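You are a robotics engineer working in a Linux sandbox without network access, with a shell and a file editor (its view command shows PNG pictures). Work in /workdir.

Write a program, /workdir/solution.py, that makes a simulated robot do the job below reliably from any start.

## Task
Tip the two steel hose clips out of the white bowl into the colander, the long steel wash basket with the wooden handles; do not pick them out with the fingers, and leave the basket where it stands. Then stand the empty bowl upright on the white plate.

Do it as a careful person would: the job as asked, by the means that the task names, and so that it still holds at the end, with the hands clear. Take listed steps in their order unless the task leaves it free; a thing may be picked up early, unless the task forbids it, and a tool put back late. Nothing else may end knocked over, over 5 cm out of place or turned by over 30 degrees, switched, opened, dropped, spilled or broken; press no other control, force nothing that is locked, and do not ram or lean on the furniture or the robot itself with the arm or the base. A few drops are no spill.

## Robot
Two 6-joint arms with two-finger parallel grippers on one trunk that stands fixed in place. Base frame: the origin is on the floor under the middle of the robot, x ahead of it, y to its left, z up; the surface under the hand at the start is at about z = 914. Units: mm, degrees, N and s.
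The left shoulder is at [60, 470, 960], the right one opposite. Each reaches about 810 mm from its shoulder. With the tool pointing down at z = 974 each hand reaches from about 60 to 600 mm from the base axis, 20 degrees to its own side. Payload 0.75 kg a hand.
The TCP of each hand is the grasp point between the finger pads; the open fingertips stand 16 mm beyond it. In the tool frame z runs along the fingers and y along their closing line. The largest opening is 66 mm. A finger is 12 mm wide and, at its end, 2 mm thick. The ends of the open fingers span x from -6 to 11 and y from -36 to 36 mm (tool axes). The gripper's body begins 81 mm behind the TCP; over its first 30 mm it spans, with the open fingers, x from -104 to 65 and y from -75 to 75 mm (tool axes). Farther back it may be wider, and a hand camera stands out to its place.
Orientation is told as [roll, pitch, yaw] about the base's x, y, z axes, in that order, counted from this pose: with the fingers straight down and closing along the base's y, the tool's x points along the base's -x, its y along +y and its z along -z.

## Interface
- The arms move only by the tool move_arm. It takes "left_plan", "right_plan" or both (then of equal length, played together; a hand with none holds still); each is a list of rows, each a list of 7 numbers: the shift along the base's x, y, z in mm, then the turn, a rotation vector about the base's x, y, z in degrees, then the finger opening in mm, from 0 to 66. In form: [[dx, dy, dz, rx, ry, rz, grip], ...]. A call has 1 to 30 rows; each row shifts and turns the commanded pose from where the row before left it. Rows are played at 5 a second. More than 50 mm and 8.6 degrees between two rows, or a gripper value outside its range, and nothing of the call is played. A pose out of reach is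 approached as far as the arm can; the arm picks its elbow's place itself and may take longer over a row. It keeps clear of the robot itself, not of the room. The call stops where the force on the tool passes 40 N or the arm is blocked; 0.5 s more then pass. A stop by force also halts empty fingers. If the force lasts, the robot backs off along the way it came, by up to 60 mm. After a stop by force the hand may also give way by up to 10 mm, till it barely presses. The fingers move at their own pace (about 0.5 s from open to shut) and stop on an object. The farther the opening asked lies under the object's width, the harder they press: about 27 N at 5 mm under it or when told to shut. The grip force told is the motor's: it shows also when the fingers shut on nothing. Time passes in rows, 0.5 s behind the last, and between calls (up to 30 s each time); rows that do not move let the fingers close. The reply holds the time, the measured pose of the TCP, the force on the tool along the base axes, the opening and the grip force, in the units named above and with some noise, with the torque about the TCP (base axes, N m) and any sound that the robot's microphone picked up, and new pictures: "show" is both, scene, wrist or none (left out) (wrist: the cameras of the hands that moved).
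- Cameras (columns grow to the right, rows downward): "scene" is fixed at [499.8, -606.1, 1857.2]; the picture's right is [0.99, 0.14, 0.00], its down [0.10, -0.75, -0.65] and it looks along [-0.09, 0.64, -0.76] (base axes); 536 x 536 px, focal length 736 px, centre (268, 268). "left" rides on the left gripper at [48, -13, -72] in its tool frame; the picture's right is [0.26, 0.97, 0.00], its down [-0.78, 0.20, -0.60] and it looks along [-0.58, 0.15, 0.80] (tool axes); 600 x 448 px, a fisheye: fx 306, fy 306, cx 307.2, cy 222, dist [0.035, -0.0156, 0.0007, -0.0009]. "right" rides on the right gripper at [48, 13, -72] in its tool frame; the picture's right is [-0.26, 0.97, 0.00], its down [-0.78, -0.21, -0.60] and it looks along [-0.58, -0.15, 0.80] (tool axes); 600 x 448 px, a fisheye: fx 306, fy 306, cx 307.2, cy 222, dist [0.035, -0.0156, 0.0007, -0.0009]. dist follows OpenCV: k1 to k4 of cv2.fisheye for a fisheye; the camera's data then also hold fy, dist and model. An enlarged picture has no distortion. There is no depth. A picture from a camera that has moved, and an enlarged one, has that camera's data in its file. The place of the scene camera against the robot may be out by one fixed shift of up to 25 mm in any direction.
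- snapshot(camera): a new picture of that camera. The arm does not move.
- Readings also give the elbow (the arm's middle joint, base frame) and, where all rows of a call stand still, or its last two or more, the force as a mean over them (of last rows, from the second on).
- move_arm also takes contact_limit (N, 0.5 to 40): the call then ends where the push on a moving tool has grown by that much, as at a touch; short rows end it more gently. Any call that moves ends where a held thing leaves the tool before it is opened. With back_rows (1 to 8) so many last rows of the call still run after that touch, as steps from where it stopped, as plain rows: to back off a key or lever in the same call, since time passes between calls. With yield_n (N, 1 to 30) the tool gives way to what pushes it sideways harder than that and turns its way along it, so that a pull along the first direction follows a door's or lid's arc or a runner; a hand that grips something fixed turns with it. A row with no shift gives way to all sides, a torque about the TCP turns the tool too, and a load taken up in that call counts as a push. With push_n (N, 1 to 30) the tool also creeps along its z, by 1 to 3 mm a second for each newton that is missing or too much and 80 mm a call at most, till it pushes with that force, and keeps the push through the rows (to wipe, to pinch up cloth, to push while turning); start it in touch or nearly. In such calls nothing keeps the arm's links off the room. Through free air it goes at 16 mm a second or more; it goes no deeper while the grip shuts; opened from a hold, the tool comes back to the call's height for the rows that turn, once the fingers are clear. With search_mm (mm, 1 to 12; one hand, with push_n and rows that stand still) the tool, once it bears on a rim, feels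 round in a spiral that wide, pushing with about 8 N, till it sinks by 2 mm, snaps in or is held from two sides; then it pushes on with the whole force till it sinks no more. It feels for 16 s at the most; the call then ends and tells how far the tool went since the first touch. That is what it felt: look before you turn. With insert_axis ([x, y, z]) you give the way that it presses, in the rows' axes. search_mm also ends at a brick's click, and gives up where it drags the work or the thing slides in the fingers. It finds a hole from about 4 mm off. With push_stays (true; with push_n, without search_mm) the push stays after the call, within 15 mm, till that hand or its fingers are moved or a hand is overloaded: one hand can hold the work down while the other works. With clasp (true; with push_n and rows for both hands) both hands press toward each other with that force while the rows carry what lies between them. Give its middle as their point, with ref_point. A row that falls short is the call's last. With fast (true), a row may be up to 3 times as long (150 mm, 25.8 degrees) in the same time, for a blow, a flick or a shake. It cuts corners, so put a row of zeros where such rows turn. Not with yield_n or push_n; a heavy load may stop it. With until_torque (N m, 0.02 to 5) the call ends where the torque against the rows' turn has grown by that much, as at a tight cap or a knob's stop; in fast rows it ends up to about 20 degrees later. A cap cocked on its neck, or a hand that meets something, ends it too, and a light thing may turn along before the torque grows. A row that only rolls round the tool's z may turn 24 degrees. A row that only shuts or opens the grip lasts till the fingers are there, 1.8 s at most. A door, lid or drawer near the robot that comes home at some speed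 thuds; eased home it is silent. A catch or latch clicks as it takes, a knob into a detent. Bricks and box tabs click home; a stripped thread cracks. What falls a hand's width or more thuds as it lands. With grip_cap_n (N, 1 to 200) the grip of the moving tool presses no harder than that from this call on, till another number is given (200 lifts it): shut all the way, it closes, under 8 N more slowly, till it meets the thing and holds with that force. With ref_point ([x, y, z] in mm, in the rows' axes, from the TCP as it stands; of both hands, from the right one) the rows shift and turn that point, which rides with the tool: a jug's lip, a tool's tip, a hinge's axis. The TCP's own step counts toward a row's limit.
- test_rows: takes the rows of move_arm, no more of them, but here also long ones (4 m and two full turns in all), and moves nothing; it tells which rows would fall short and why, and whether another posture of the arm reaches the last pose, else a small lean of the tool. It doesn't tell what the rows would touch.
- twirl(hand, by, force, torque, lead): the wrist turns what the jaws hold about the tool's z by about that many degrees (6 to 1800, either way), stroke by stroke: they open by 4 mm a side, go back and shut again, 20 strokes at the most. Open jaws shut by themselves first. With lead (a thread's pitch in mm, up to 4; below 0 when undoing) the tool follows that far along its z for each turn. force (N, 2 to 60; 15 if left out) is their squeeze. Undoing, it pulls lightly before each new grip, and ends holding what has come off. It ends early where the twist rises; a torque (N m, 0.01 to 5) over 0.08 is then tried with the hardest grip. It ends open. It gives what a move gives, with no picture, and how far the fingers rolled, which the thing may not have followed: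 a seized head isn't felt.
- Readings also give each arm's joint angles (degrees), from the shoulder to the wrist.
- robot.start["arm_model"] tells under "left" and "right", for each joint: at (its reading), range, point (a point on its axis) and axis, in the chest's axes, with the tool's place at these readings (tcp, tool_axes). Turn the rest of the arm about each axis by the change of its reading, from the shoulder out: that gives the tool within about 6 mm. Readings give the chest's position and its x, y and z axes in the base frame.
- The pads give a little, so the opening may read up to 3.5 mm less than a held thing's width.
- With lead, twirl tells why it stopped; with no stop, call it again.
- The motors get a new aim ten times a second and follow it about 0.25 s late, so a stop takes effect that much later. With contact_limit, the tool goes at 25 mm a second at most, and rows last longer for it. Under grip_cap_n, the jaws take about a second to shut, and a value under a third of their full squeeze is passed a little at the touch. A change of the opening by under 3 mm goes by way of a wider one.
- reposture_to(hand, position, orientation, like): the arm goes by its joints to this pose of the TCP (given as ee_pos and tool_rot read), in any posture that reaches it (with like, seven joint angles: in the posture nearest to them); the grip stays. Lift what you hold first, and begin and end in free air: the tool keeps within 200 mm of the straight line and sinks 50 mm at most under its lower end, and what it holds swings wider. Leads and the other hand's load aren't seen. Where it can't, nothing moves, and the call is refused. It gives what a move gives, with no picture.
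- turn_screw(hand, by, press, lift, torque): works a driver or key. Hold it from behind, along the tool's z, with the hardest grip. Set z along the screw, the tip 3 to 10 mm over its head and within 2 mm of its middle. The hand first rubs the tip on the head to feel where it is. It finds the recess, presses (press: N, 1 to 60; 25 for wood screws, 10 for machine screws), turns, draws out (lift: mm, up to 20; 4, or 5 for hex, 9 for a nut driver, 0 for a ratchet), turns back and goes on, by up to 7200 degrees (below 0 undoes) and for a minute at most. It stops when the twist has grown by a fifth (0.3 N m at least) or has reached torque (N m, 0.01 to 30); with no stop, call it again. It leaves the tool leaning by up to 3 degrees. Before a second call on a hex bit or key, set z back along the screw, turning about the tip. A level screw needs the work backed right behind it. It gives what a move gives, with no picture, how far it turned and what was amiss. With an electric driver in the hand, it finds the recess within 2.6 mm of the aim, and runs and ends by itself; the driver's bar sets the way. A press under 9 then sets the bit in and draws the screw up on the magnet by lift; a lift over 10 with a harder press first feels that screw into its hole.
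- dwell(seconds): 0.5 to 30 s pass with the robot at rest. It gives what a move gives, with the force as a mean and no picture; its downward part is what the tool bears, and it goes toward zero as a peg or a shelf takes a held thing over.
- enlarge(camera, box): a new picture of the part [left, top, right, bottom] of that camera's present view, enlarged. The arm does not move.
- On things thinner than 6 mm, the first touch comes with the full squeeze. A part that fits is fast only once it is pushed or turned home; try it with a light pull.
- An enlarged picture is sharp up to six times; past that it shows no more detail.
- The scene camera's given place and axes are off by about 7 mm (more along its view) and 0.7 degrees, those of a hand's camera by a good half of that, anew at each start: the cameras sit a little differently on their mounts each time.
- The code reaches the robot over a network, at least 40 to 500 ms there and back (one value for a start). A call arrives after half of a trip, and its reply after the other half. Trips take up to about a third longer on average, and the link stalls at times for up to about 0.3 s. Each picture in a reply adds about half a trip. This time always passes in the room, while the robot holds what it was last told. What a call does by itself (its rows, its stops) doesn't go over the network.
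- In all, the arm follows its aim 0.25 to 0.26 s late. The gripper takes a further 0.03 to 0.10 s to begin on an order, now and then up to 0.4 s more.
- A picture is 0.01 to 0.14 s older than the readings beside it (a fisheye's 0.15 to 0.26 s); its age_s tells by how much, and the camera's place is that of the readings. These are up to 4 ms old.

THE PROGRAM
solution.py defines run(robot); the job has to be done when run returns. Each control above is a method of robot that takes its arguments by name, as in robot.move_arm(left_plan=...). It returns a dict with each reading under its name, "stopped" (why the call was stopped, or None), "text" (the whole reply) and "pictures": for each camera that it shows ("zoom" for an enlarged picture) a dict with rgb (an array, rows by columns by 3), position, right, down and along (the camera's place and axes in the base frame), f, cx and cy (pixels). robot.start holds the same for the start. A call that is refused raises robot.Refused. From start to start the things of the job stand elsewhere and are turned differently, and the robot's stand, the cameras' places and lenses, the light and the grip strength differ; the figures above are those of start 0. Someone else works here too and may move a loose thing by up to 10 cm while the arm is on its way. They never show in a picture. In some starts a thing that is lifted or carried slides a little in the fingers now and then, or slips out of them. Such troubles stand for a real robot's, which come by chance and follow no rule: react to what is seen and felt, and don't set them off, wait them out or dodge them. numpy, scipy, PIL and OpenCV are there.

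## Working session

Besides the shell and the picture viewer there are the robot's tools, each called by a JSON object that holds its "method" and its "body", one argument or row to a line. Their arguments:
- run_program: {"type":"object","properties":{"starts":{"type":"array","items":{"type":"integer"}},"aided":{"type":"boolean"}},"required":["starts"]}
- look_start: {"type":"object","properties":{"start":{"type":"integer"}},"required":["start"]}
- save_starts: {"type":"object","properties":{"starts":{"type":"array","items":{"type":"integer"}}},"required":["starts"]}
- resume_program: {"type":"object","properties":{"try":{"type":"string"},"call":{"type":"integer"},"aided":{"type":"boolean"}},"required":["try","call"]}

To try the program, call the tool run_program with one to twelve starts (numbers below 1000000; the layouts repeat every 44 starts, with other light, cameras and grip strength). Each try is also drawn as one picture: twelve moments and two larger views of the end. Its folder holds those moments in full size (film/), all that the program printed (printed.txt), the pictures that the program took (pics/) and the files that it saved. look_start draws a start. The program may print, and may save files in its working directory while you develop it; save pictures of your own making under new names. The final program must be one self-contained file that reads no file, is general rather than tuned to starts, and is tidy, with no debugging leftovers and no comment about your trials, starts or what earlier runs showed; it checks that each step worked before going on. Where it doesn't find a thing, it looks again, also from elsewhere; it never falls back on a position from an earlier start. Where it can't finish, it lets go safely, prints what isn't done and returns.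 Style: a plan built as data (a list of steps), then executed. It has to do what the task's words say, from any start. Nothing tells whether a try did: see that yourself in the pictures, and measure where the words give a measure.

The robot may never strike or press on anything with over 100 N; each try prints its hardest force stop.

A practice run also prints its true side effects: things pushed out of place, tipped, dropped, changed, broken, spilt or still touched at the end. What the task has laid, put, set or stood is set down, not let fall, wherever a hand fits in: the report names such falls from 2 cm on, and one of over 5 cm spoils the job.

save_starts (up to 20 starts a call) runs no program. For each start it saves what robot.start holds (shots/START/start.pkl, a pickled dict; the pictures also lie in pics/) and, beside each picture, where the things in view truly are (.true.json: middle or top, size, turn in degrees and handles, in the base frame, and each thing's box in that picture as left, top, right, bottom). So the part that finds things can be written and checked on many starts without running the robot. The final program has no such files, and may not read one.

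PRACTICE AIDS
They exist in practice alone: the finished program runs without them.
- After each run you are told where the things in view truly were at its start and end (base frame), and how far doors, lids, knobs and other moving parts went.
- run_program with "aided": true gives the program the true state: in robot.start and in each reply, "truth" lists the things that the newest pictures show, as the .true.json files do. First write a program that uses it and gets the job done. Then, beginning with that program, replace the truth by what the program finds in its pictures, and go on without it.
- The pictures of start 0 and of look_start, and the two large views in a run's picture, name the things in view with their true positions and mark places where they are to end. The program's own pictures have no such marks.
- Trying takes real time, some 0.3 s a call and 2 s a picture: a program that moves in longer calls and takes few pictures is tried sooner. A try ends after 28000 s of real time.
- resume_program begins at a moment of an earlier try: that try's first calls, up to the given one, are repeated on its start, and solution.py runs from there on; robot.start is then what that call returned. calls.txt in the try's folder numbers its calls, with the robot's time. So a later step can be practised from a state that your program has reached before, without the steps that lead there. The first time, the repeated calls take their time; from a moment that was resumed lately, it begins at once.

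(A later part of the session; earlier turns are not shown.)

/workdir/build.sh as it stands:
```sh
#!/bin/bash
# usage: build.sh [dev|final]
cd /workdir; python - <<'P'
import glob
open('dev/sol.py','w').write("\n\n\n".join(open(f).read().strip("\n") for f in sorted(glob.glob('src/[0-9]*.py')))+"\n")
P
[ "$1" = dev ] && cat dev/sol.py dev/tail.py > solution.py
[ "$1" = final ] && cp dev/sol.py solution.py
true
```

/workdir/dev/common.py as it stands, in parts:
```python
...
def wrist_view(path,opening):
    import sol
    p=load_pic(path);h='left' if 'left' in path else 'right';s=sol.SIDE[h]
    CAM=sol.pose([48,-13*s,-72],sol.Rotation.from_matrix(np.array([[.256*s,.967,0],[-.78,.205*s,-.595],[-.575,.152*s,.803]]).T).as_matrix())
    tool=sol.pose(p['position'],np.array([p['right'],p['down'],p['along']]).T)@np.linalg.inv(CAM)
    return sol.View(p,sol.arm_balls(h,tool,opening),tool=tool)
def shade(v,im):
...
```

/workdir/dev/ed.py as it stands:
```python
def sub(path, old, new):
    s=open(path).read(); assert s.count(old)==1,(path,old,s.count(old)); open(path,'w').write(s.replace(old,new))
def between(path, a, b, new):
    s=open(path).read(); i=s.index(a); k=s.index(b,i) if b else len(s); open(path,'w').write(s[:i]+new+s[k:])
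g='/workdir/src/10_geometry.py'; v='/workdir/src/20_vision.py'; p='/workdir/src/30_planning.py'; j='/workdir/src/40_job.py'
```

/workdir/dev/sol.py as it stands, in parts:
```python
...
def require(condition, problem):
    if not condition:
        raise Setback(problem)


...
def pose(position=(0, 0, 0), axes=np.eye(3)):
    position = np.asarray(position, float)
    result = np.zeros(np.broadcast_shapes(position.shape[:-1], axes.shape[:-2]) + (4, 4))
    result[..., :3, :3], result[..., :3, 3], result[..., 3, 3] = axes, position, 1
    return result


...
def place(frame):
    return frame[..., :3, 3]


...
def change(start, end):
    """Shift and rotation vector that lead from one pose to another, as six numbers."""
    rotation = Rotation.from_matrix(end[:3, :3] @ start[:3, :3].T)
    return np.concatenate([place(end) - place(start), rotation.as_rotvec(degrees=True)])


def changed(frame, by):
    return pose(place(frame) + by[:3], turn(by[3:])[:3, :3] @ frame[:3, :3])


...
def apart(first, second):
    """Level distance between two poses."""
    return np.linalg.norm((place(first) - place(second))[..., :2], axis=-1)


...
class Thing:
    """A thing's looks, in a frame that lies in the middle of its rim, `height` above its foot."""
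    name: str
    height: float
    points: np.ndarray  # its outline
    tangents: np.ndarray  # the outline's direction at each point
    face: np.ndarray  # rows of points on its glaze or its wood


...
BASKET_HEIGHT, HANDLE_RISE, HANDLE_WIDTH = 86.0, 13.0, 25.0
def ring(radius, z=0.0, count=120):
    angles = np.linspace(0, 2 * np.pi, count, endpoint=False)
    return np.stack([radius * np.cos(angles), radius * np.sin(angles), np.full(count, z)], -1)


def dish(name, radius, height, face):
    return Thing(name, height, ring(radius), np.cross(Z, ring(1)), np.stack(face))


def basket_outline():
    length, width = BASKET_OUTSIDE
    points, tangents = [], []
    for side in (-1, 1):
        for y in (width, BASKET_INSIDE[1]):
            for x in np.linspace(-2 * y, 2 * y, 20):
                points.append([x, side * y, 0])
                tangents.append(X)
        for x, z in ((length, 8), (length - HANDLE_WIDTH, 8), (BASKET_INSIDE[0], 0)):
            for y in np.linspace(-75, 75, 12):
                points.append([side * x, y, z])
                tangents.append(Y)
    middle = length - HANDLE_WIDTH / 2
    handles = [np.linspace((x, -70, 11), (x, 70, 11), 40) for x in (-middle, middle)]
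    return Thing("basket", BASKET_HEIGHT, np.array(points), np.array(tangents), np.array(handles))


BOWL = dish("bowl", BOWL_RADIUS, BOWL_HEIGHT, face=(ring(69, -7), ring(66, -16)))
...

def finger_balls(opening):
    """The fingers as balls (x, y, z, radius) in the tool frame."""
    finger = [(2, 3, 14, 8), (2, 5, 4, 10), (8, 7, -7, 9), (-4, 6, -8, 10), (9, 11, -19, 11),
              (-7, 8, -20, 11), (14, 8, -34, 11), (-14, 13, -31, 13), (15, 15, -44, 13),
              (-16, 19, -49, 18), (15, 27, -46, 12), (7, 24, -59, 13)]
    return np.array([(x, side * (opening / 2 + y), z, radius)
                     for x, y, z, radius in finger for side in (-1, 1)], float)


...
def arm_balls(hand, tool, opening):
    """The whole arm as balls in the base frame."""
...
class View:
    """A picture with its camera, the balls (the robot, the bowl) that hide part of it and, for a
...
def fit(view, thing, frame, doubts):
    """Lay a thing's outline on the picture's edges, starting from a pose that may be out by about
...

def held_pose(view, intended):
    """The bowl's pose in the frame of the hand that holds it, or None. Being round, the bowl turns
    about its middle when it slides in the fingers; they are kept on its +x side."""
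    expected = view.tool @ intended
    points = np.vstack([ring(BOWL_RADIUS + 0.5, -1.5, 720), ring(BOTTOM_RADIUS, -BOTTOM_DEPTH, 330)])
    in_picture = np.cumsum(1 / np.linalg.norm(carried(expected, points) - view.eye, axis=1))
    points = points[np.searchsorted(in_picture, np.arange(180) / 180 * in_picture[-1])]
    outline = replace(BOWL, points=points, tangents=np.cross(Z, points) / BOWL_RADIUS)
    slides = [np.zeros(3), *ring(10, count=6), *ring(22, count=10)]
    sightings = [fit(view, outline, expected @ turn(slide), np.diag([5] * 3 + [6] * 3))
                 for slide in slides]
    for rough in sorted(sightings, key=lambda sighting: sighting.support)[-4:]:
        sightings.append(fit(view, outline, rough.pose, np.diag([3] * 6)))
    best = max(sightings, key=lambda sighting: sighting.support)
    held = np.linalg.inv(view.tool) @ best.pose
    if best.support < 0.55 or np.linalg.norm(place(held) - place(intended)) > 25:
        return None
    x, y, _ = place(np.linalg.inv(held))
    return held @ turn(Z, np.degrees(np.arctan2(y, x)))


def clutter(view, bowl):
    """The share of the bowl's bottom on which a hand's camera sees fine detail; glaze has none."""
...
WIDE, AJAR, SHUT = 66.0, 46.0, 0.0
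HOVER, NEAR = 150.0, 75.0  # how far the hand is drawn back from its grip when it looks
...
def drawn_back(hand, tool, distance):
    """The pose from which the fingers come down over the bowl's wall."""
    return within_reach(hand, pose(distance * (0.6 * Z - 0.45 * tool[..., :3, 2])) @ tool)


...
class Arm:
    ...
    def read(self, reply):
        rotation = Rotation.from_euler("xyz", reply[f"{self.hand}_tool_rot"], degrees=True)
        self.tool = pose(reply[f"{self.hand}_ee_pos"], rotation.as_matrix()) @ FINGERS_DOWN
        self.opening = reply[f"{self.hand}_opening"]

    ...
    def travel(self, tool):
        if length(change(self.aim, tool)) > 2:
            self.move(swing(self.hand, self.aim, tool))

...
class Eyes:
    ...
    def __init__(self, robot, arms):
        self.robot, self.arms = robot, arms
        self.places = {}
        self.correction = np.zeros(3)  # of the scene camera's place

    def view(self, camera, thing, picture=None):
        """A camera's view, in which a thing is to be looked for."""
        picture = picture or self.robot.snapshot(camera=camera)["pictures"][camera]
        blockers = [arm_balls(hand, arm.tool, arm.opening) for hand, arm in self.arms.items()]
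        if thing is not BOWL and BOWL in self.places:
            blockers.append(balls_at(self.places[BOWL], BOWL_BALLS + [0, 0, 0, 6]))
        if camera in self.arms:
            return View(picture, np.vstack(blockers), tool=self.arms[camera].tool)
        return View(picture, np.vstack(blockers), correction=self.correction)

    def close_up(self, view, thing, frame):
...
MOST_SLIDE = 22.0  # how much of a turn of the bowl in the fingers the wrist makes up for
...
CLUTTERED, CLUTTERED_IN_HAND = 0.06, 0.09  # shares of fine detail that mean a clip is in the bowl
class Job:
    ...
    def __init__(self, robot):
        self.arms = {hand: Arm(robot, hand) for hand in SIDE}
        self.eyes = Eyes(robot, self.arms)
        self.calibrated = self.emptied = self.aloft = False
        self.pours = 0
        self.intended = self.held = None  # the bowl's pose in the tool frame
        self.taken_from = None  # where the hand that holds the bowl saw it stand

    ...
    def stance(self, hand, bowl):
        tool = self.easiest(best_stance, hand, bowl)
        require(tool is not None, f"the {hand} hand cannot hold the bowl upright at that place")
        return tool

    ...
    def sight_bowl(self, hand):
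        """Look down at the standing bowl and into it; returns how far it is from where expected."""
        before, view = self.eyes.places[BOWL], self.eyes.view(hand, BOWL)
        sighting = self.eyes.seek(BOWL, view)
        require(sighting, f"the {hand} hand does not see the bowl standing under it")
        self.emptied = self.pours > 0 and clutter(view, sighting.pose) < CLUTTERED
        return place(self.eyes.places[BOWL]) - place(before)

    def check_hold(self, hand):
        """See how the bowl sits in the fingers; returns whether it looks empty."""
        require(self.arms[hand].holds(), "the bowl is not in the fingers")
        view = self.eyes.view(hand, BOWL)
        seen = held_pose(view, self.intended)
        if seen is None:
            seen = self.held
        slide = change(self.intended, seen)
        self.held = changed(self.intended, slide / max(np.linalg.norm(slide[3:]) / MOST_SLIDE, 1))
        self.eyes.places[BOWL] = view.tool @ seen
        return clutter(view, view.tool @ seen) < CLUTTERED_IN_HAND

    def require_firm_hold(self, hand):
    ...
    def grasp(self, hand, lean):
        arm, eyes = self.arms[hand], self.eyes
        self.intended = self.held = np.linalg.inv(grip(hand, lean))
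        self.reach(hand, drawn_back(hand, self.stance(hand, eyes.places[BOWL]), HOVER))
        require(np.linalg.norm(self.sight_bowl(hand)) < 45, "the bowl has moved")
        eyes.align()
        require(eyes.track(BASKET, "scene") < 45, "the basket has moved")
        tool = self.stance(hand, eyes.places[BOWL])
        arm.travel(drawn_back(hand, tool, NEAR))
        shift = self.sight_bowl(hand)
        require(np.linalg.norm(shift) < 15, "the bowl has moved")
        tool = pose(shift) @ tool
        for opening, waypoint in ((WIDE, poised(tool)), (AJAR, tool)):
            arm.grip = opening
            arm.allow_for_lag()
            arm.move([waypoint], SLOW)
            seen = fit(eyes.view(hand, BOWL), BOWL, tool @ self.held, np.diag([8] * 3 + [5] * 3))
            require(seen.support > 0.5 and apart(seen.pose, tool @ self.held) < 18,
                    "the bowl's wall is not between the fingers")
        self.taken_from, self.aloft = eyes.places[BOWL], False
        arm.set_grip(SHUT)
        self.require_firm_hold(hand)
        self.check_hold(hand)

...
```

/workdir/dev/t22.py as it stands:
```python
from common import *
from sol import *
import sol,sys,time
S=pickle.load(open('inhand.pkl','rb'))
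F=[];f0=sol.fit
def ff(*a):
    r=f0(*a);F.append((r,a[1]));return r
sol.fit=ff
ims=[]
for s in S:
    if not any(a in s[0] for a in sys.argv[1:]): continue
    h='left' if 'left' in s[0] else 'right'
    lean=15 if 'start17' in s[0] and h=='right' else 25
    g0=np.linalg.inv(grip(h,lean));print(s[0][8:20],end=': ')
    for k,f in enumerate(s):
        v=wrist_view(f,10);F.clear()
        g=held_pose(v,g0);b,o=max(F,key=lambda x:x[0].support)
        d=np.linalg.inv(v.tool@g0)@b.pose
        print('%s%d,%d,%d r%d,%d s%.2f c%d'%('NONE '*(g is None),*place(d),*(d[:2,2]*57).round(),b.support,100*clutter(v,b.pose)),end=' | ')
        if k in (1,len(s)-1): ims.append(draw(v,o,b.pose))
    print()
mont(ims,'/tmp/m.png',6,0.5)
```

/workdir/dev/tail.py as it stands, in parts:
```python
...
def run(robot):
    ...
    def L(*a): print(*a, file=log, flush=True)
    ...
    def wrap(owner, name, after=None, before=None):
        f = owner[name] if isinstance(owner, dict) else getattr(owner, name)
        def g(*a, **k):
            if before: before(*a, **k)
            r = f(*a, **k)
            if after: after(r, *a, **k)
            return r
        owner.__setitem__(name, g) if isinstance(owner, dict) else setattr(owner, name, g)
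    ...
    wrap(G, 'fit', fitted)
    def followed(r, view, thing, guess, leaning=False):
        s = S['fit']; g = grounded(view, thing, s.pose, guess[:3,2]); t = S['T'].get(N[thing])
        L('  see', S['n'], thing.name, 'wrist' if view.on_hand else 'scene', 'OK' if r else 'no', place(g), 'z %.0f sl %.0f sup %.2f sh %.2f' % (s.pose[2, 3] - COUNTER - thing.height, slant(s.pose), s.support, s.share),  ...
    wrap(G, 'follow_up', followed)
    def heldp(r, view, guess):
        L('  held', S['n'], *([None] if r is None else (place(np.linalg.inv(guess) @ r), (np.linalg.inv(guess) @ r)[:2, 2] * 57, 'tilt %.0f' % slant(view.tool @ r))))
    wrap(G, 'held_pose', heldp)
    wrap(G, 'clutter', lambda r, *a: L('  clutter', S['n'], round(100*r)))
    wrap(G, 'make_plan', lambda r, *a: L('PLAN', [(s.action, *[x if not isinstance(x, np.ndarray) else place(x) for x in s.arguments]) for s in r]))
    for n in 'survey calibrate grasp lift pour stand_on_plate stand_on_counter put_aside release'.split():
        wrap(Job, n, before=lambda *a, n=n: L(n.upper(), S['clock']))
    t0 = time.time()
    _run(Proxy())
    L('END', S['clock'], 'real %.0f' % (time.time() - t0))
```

View /tmp/m.png

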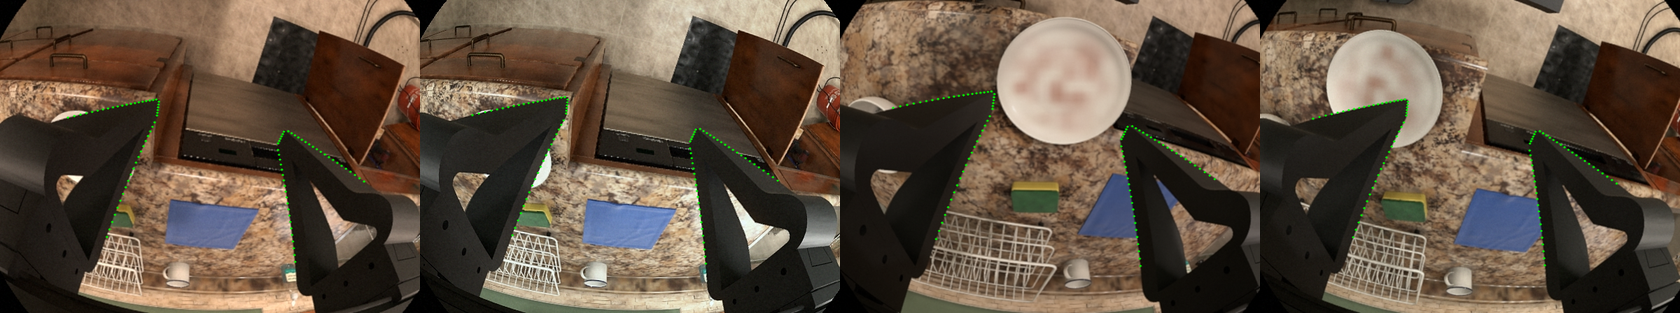

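```bash
cd /workdir/dev && python - <<'P'
from ed import *
sub(g,'''def finger_balls(opening):''','''def finger_outline():
    """The edges of the wide-open fingers that the hand's camera sees, in the tool frame."""
    corners = np.array([(-23.3, 38.8, -45), (-2.2, 33, 16), (8.5, 33, 16), (17, 55.6, -30)])
    edges = [np.linspace(start, end, count + 2)[1:-1] * [1, side, 1] for side in (-1, 1)
             for start, end, count in zip(corners, corners[1:], (20, 6, 20))]
    return Thing("fingers", np.vstack(edges), np.vstack([np.gradient(e, axis=0) for e in edges]))


def finger_balls(opening):''')
sub(g,'''    name: str
    height: float
    points: np.ndarray  # its outline
    tangents: np.ndarray  # the outline's direction at each point
    face: np.ndarray  # rows''','''    name: str
    points: np.ndarray  # its outline
    tangents: np.ndarray  # the outline's direction at each point
    height: float = 0.0
    face: np.ndarray = None  # rows''')
sub(g,'Thing(name, height, ring(radius), np.cross(Z, ring(1)), np.stack(face))','Thing(name, ring(radius), np.cross(Z, ring(1)), height, np.stack(face))')
sub(g,'Thing("basket", BASKET_HEIGHT, np.array(points), np.array(tangents), np.array(handles))','Thing("basket", np.array(points), np.array(tangents), BASKET_HEIGHT, np.array(handles))')
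sub(v,'def held_pose(','''def mount_error(view):
    """How far a hand's camera sits from its given place (tool frame), judged by where it sees the
    wide-open fingers; None if they are not made out."""
    guesses = pose(np.outer((-12, 0, 12), view.axes[2])) @ view.tool
    best = max((fit(view, finger_outline(), guess, 5 * np.eye(3, 6)) for guess in guesses),
               key=lambda sighting: sighting.support)
    return -place(np.linalg.inv(view.tool) @ best.pose) if best.support > 0.62 else None


def held_pose(''')
sub(j,'''        self.correction = np.zeros(3)  # of the scene camera's place
''','''        self.correction = np.zeros(3)  # of the scene camera's place
        self.mounts = dict.fromkeys(arms)  # errors of the hand cameras' places
        self.skew = pose()  # how the hand that last looked is turned from its readings
''')
sub(j,'''        if camera in self.arms:
            return View(picture, np.vstack(blockers), tool=self.arms[camera].tool)
        return View(picture, np.vstack(blockers), correction=self.correction)
''','''        if camera not in self.arms:
            return View(picture, np.vstack(blockers), correction=self.correction)
        view = View(picture, np.vstack(blockers), tool=self.arms[camera].tool)
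        if self.mounts[camera] is None and self.arms[camera].opening > WIDE - 1:
            self.mounts[camera] = mount_error(view)
        if self.mounts[camera] is not None:
            view.eye += view.tool[:3, :3] @ self.mounts[camera]
        return view
''')
sub(j,'''        self.emptied = self.pours > 0 and''','''        self.skew = (np.linalg.inv(view.tool) @ self.eyes.places[BOWL]
                     @ np.linalg.inv(sighting.pose) @ view.tool)
        self.emptied = self.pours > 0 and''')
sub(j,"        self.skew = pose()  # how the hand that last looked is turned from its readings\n","")
sub(j,"        self.taken_from = None ","        self.skew = pose()  # how the hand at work is turned from its readings\n        self.miss = np.zeros(3)  # how far the bowl came to stand from where it was aimed\n        self.taken_from = None ")
sub(j,'''        seen = held_pose(view, self.intended)
        if seen is None:
            seen = self.held
        slide = change(self.intended, seen)
        self.held = changed(self.intended, slide / max(np.linalg.norm(slide[3:]) / MOST_SLIDE, 1))
        self.eyes.places[BOWL] = view.tool @ seen
        return clutter(view, view.tool @ seen) < CLUTTERED_IN_HAND
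''','''        seen = held_pose(view, self.intended)
        if seen is None:
            seen = np.linalg.inv(self.skew) @ self.held
        slide = change(self.intended, self.skew @ seen)
        self.held = changed(self.intended, slide / max(np.linalg.norm(slide[3:]) / MOST_SLIDE, 1))
        self.eyes.places[BOWL] = view.tool @ self.held
        return clutter(view, view.tool @ seen) < CLUTTERED_IN_HAND
''')
sub(j,'''        tool = self.stance(hand, eyes.places[BOWL])
        arm.travel(drawn_back(hand, tool, NEAR))''','''        self.held = self.skew @ self.intended
        tool = self.stance(hand, eyes.places[BOWL])
        arm.travel(drawn_back(hand, tool, NEAR))''')
sub(j,'''            seen = fit(eyes.view(hand, BOWL), BOWL, tool @ self.held, np.diag([8] * 3 + [5] * 3))
            require(seen.support > 0.5 and apart(seen.pose, tool @ self.held) < 18,''','''            seen = fit(eyes.view(hand, BOWL), BOWL, tool @ self.intended, np.diag([7] * 3 + [5] * 3))
            require(seen.support > 0.5 and apart(seen.pose, tool @ self.intended) < 18,''')
s=open('common.py').read()
s=s.replace("    return sol.View(p,sol.arm_balls(h,tool,opening),tool=tool)","""    v=sol.View(p,sol.arm_balls(h,tool,opening),tool=tool);f=os.path.dirname(path)+f'/000_{h}.png'
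    if f!=path:
        if f not in _M: _M[f]=sol.mount_error(wrist_view(f,66))
        v.eye+=tool[:3,:3]@_M[f]
    return v
_M={}""")
open('common.py','w').write(s)
sub('tail.py',"    wrap(G, 'clutter',","    wrap(G, 'mount_error', lambda r, *a: L('  mount', r))\n    wrap(G, 'clutter',")
P
cd .. && ./build.sh dev && cd dev && python t22.py 011_ 009_start11 009_start97 010_
```

```text
009_start11/: -2,6,0 r8,1 s0.77 c21 | -9,4,-12 r11,3 s0.81 c35 | -5,6,-8 r8,3 s0.87 c14 | -6,6,-1 r5,2 s0.74 c3 | -3,7,-2 r7,2 s0.74 c0 | -2,6,-1 r8,2 s0.69 c0 | -4,7,1 r3,2 s0.69 c0 | 
009_start11/: -1,6,0 r9,3 s0.79 c0 | -4,6,0 r3,4 s0.76 c0 | -2,9,2 r4,3 s0.73 c0 | -5,6,0 r4,6 s0.71 c0 | -1,2,2 r10,8 s0.69 c0 | -1,3,2 r10,8 s0.60 c0 | -1,4,0 r7,12 s0.69 c0 | 
009_start11/: -5,5,-5 r14,1 s0.86 c0 | -3,3,0 r8,2 s0.87 c0 | 
009_start97/: 4,-5,6 r6,-5 s0.77 c49 | 0,-11,6 r-3,-6 s0.76 c40 | 0,-11,6 r-3,-6 s0.72 c37 | 1,-11,6 r-3,-6 s0.65 c12 | 4,-11,7 r-3,-6 s0.69 c0 | 0,-11,6 r-3,-6 s0.79 c0 | 0,-11,6 r-3,-6 s0.78 c0 | 0,-11,6 r-3,-6 s0.76 c0 | 0,-11,6 r-3,-6 s0.78 c0 | 
010_start11/: Traceback (most recent call last):
  File "/workdir/dev/t22.py", line 16, in <module>
    v=wrist_view(f,10);F.clear()
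  File "/workdir/dev/common.py", line 50, in wrist_view
    if f not in _M: _M[f]=sol.mount_error(wrist_view(f,66))
                                          ~~~~~~~~~~^^^^^^
  File "/workdir/dev/common.py", line 45, in wrist_view
    p=load_pic(path);h='left' if 'left' in path else 'right';s=sol.SIDE[h]
  File "/workdir/dev/common.py", line 12, in load_pic
    p=json.load(open(path[:-4]+'.json'))
                ~~~~^^^^^^^^^^^^^^^^^^^
FileNotFoundError: [Errno 2] No such file or directory: '../runs/010_start11/pics/000_right.json'
```

```bash
cd /workdir && ls && wc -l src/*.py dev/tail.py && cat src/10_geometry.py
```

```text
build.sh
dev
mont.py
pics
runs
shots
sm.sh
solution.py
src
src_bak1
start0
tab.py
  204 src/10_geometry.py
  226 src/20_vision.py
  230 src/30_planning.py
  489 src/40_job.py
   56 dev/tail.py
 1205 total
"""Tip the hose clips from the bowl into the wash basket, then stand the bowl on the plate.

The things are found by fitting their outlines to edges in the pictures. From their places a list
of steps is planned and then carried out. Every step checks its own result; after a setback the
robot looks afresh and plans again. Lengths are in mm, angles in degrees, poses are 4 x 4 matrices,
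and most geometric functions also take whole arrays of poses.
"""
from collections import Counter, namedtuple
from contextlib import suppress
from dataclasses import dataclass, replace

import cv2
import numpy as np
from scipy.spatial.transform import Rotation

X, Y, Z = np.eye(3)
COUNTER = 914.0


class Setback(Exception):
    """A step did not work out; the job has to be planned again."""


def require(condition, problem):
    if not condition:
        raise Setback(problem)


# ---------------------------------------------------------------------------------------- poses

def pose(position=(0, 0, 0), axes=np.eye(3)):
    position = np.asarray(position, float)
    result = np.zeros(np.broadcast_shapes(position.shape[:-1], axes.shape[:-2]) + (4, 4))
    result[..., :3, :3], result[..., :3, 3], result[..., 3, 3] = axes, position, 1
    return result


def turn(axis, degrees=1.0):
    vectors = np.multiply.outer(np.radians(degrees), axis)
    axes = Rotation.from_rotvec(vectors.reshape(-1, 3)).as_matrix()
    return pose(axes=axes.reshape(vectors.shape + (3,)))


def place(frame):
    return frame[..., :3, 3]


def carried(frame, points):
    """Points given in a frame, in that frame's parent."""
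    return points @ np.swapaxes(frame[..., :3, :3], -1, -2) + place(frame)[..., None, :]


def change(start, end):
    """Shift and rotation vector that lead from one pose to another, as six numbers."""
    rotation = Rotation.from_matrix(end[:3, :3] @ start[:3, :3].T)
    return np.concatenate([place(end) - place(start), rotation.as_rotvec(degrees=True)])


def changed(frame, by):
    return pose(place(frame) + by[:3], turn(by[3:])[:3, :3] @ frame[:3, :3])


def slant(frame, up=Z):
    """Angle between a frame's z and `up`."""
    return np.degrees(np.arccos(np.clip(frame[:3, 2] @ up, -1, 1)))


def righting(frame, up=Z):
    """The least turn that brings a frame's z along `up`."""
    axis = np.cross(frame[:3, 2], up)
    return turn(axis / (np.linalg.norm(axis) + 1e-12), slant(frame, up))


def heading(frame):
    return np.degrees(np.arctan2(frame[1, 0] - frame[0, 1], frame[0, 0] + frame[1, 1]))


def apart(first, second):
    """Level distance between two poses."""
    return np.linalg.norm((place(first) - place(second))[..., :2], axis=-1)


# --------------------------------------------------------------------------------------- things

@dataclass(eq=False)
class Thing:
    """A thing's looks, in a frame that lies in the middle of its rim, `height` above its foot."""
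    name: str
    points: np.ndarray  # its outline
    tangents: np.ndarray  # the outline's direction at each point
    height: float = 0.0
    face: np.ndarray = None  # rows of points on its glaze or its wood


BOWL_RADIUS, BOWL_HEIGHT = 74.5, 67.0
BOTTOM_RADIUS, BOTTOM_DEPTH = 34.0, 57.0
PLATE_RADIUS, PLATE_HEIGHT, PLATE_FLOOR = 99.0, 19.0, 6.0
BASKET_OUTSIDE, BASKET_INSIDE = np.array([219.0, 89.0]), np.array([180.0, 83.0])
BASKET_HEIGHT, HANDLE_RISE, HANDLE_WIDTH = 86.0, 13.0, 25.0


def ring(radius, z=0.0, count=120):
    angles = np.linspace(0, 2 * np.pi, count, endpoint=False)
    return np.stack([radius * np.cos(angles), radius * np.sin(angles), np.full(count, z)], -1)


def dish(name, radius, height, face):
    return Thing(name, ring(radius), np.cross(Z, ring(1)), height, np.stack(face))


def basket_outline():
    length, width = BASKET_OUTSIDE
    points, tangents = [], []
    for side in (-1, 1):
        for y in (width, BASKET_INSIDE[1]):
            for x in np.linspace(-2 * y, 2 * y, 20):
                points.append([x, side * y, 0])
                tangents.append(X)
        for x, z in ((length, 8), (length - HANDLE_WIDTH, 8), (BASKET_INSIDE[0], 0)):
            for y in np.linspace(-75, 75, 12):
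                points.append([side * x, y, z])
                tangents.append(Y)
    middle = length - HANDLE_WIDTH / 2
    handles = [np.linspace((x, -70, 11), (x, 70, 11), 40) for x in (-middle, middle)]
    return Thing("basket", np.array(points), np.array(tangents), BASKET_HEIGHT, np.array(handles))


BOWL = dish("bowl", BOWL_RADIUS, BOWL_HEIGHT, face=(ring(69, -7), ring(66, -16)))
PLATE = dish("plate", PLATE_RADIUS, PLATE_HEIGHT, face=(ring(91, -2), ring(80, -6)))
BASKET = basket_outline()


# ------------------------------------------------------------------------------------- the arms

SIDE = {"left": 1, "right": -1}
UPPER_ARM, FOREARM, HAND_LENGTH = 305.8, 300.0, 199.7
FINGERS_DOWN = pose(axes=np.diag([-1.0, 1.0, -1.0]))

# stretch: from shoulder to wrist; roll, bend and spin: the three joints of the wrist.
Posture = namedtuple("Posture", "stretch roll bend spin elbow wrist")


def shoulder(hand):
    return np.array([60.0, 470.0 * SIDE[hand], 960.0])


def posture(hand, tool):
    """How the arm stands with its tool at a pose, elbow up; mirrored for the right arm."""
    def dot(a, b):
        return (a * b).sum(-1)

    x, y, z = (tool[..., :3, column] for column in range(3))
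    wrist = place(tool) - HAND_LENGTH * z
    stretch = np.linalg.norm(wrist - shoulder(hand), axis=-1, keepdims=True)
    outward = (wrist - shoulder(hand)) / stretch
    sideways = np.cross(Z, outward)
    sideways /= np.linalg.norm(sideways, axis=-1, keepdims=True)
    cosine = np.clip((UPPER_ARM**2 + stretch**2 - FOREARM**2) / (2 * UPPER_ARM * stretch), -1, 1)
    elbow = shoulder(hand) + UPPER_ARM * (
        cosine * outward + np.sqrt(1 - cosine**2) * np.cross(outward, sideways))
    forearm = (wrist - elbow) / np.linalg.norm(wrist - elbow, axis=-1, keepdims=True)
    hinge = np.cross(forearm, z)
    roll = SIDE[hand] * np.arctan2(dot(z, sideways), dot(hinge, sideways))
    bend = np.arccos(np.clip(dot(z, forearm), -1, 1))
    spin = SIDE[hand] * np.arctan2(dot(hinge, x), dot(hinge, y))
    return Posture(stretch[..., 0], *np.degrees([roll, bend, spin]), elbow, wrist)


def finger_outline():
    """The edges of the wide-open fingers that the hand's camera sees, in the tool frame."""
    corners = np.array([(-23.3, 38.8, -45), (-2.2, 33, 16), (8.5, 33, 16), (17, 55.6, -30)])
    edges = [np.linspace(start, end, count + 2)[1:-1] * [1, side, 1] for side in (-1, 1)
             for start, end, count in zip(corners, corners[1:], (20, 6, 20))]
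    return Thing("fingers", np.vstack(edges), np.vstack([np.gradient(e, axis=0) for e in edges]))


def finger_balls(opening):
    """The fingers as balls (x, y, z, radius) in the tool frame."""
    finger = [(2, 3, 14, 8), (2, 5, 4, 10), (8, 7, -7, 9), (-4, 6, -8, 10), (9, 11, -19, 11),
              (-7, 8, -20, 11), (14, 8, -34, 11), (-14, 13, -31, 13), (15, 15, -44, 13),
              (-16, 19, -49, 18), (15, 27, -46, 12), (7, 24, -59, 13)]
    return np.array([(x, side * (opening / 2 + y), z, radius)
                     for x, y, z, radius in finger for side in (-1, 1)], float)


# The rest of the hand as balls: finger rail, motor, wrist and the camera housing on its bracket.
HAND_BALLS = np.array([(0, y, -80, 25) for y in (-56, -28, 0, 28, 56)]
                      + [(0, 0, z, 32) for z in (-115, -145, -175, -205)]
                      + [(-55, 0, -125, 18), (-93, -8, -118, 26), (-93, 8, -118, 26)], float)


def balls_at(frame, balls):
    return np.column_stack([carried(frame, balls[:, :3]), balls[:, 3]])


def arm_balls(hand, tool, opening):
    """The whole arm as balls in the base frame."""
    stance = posture(hand, tool)
    links = np.vstack([np.linspace(shoulder(hand), stance.elbow, 9),
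                       np.linspace(stance.elbow, stance.wrist, 9)])
    return np.vstack([balls_at(tool, finger_balls(opening)), balls_at(tool, HAND_BALLS),
                      np.column_stack([links, np.full(len(links), 34.0)])])
```

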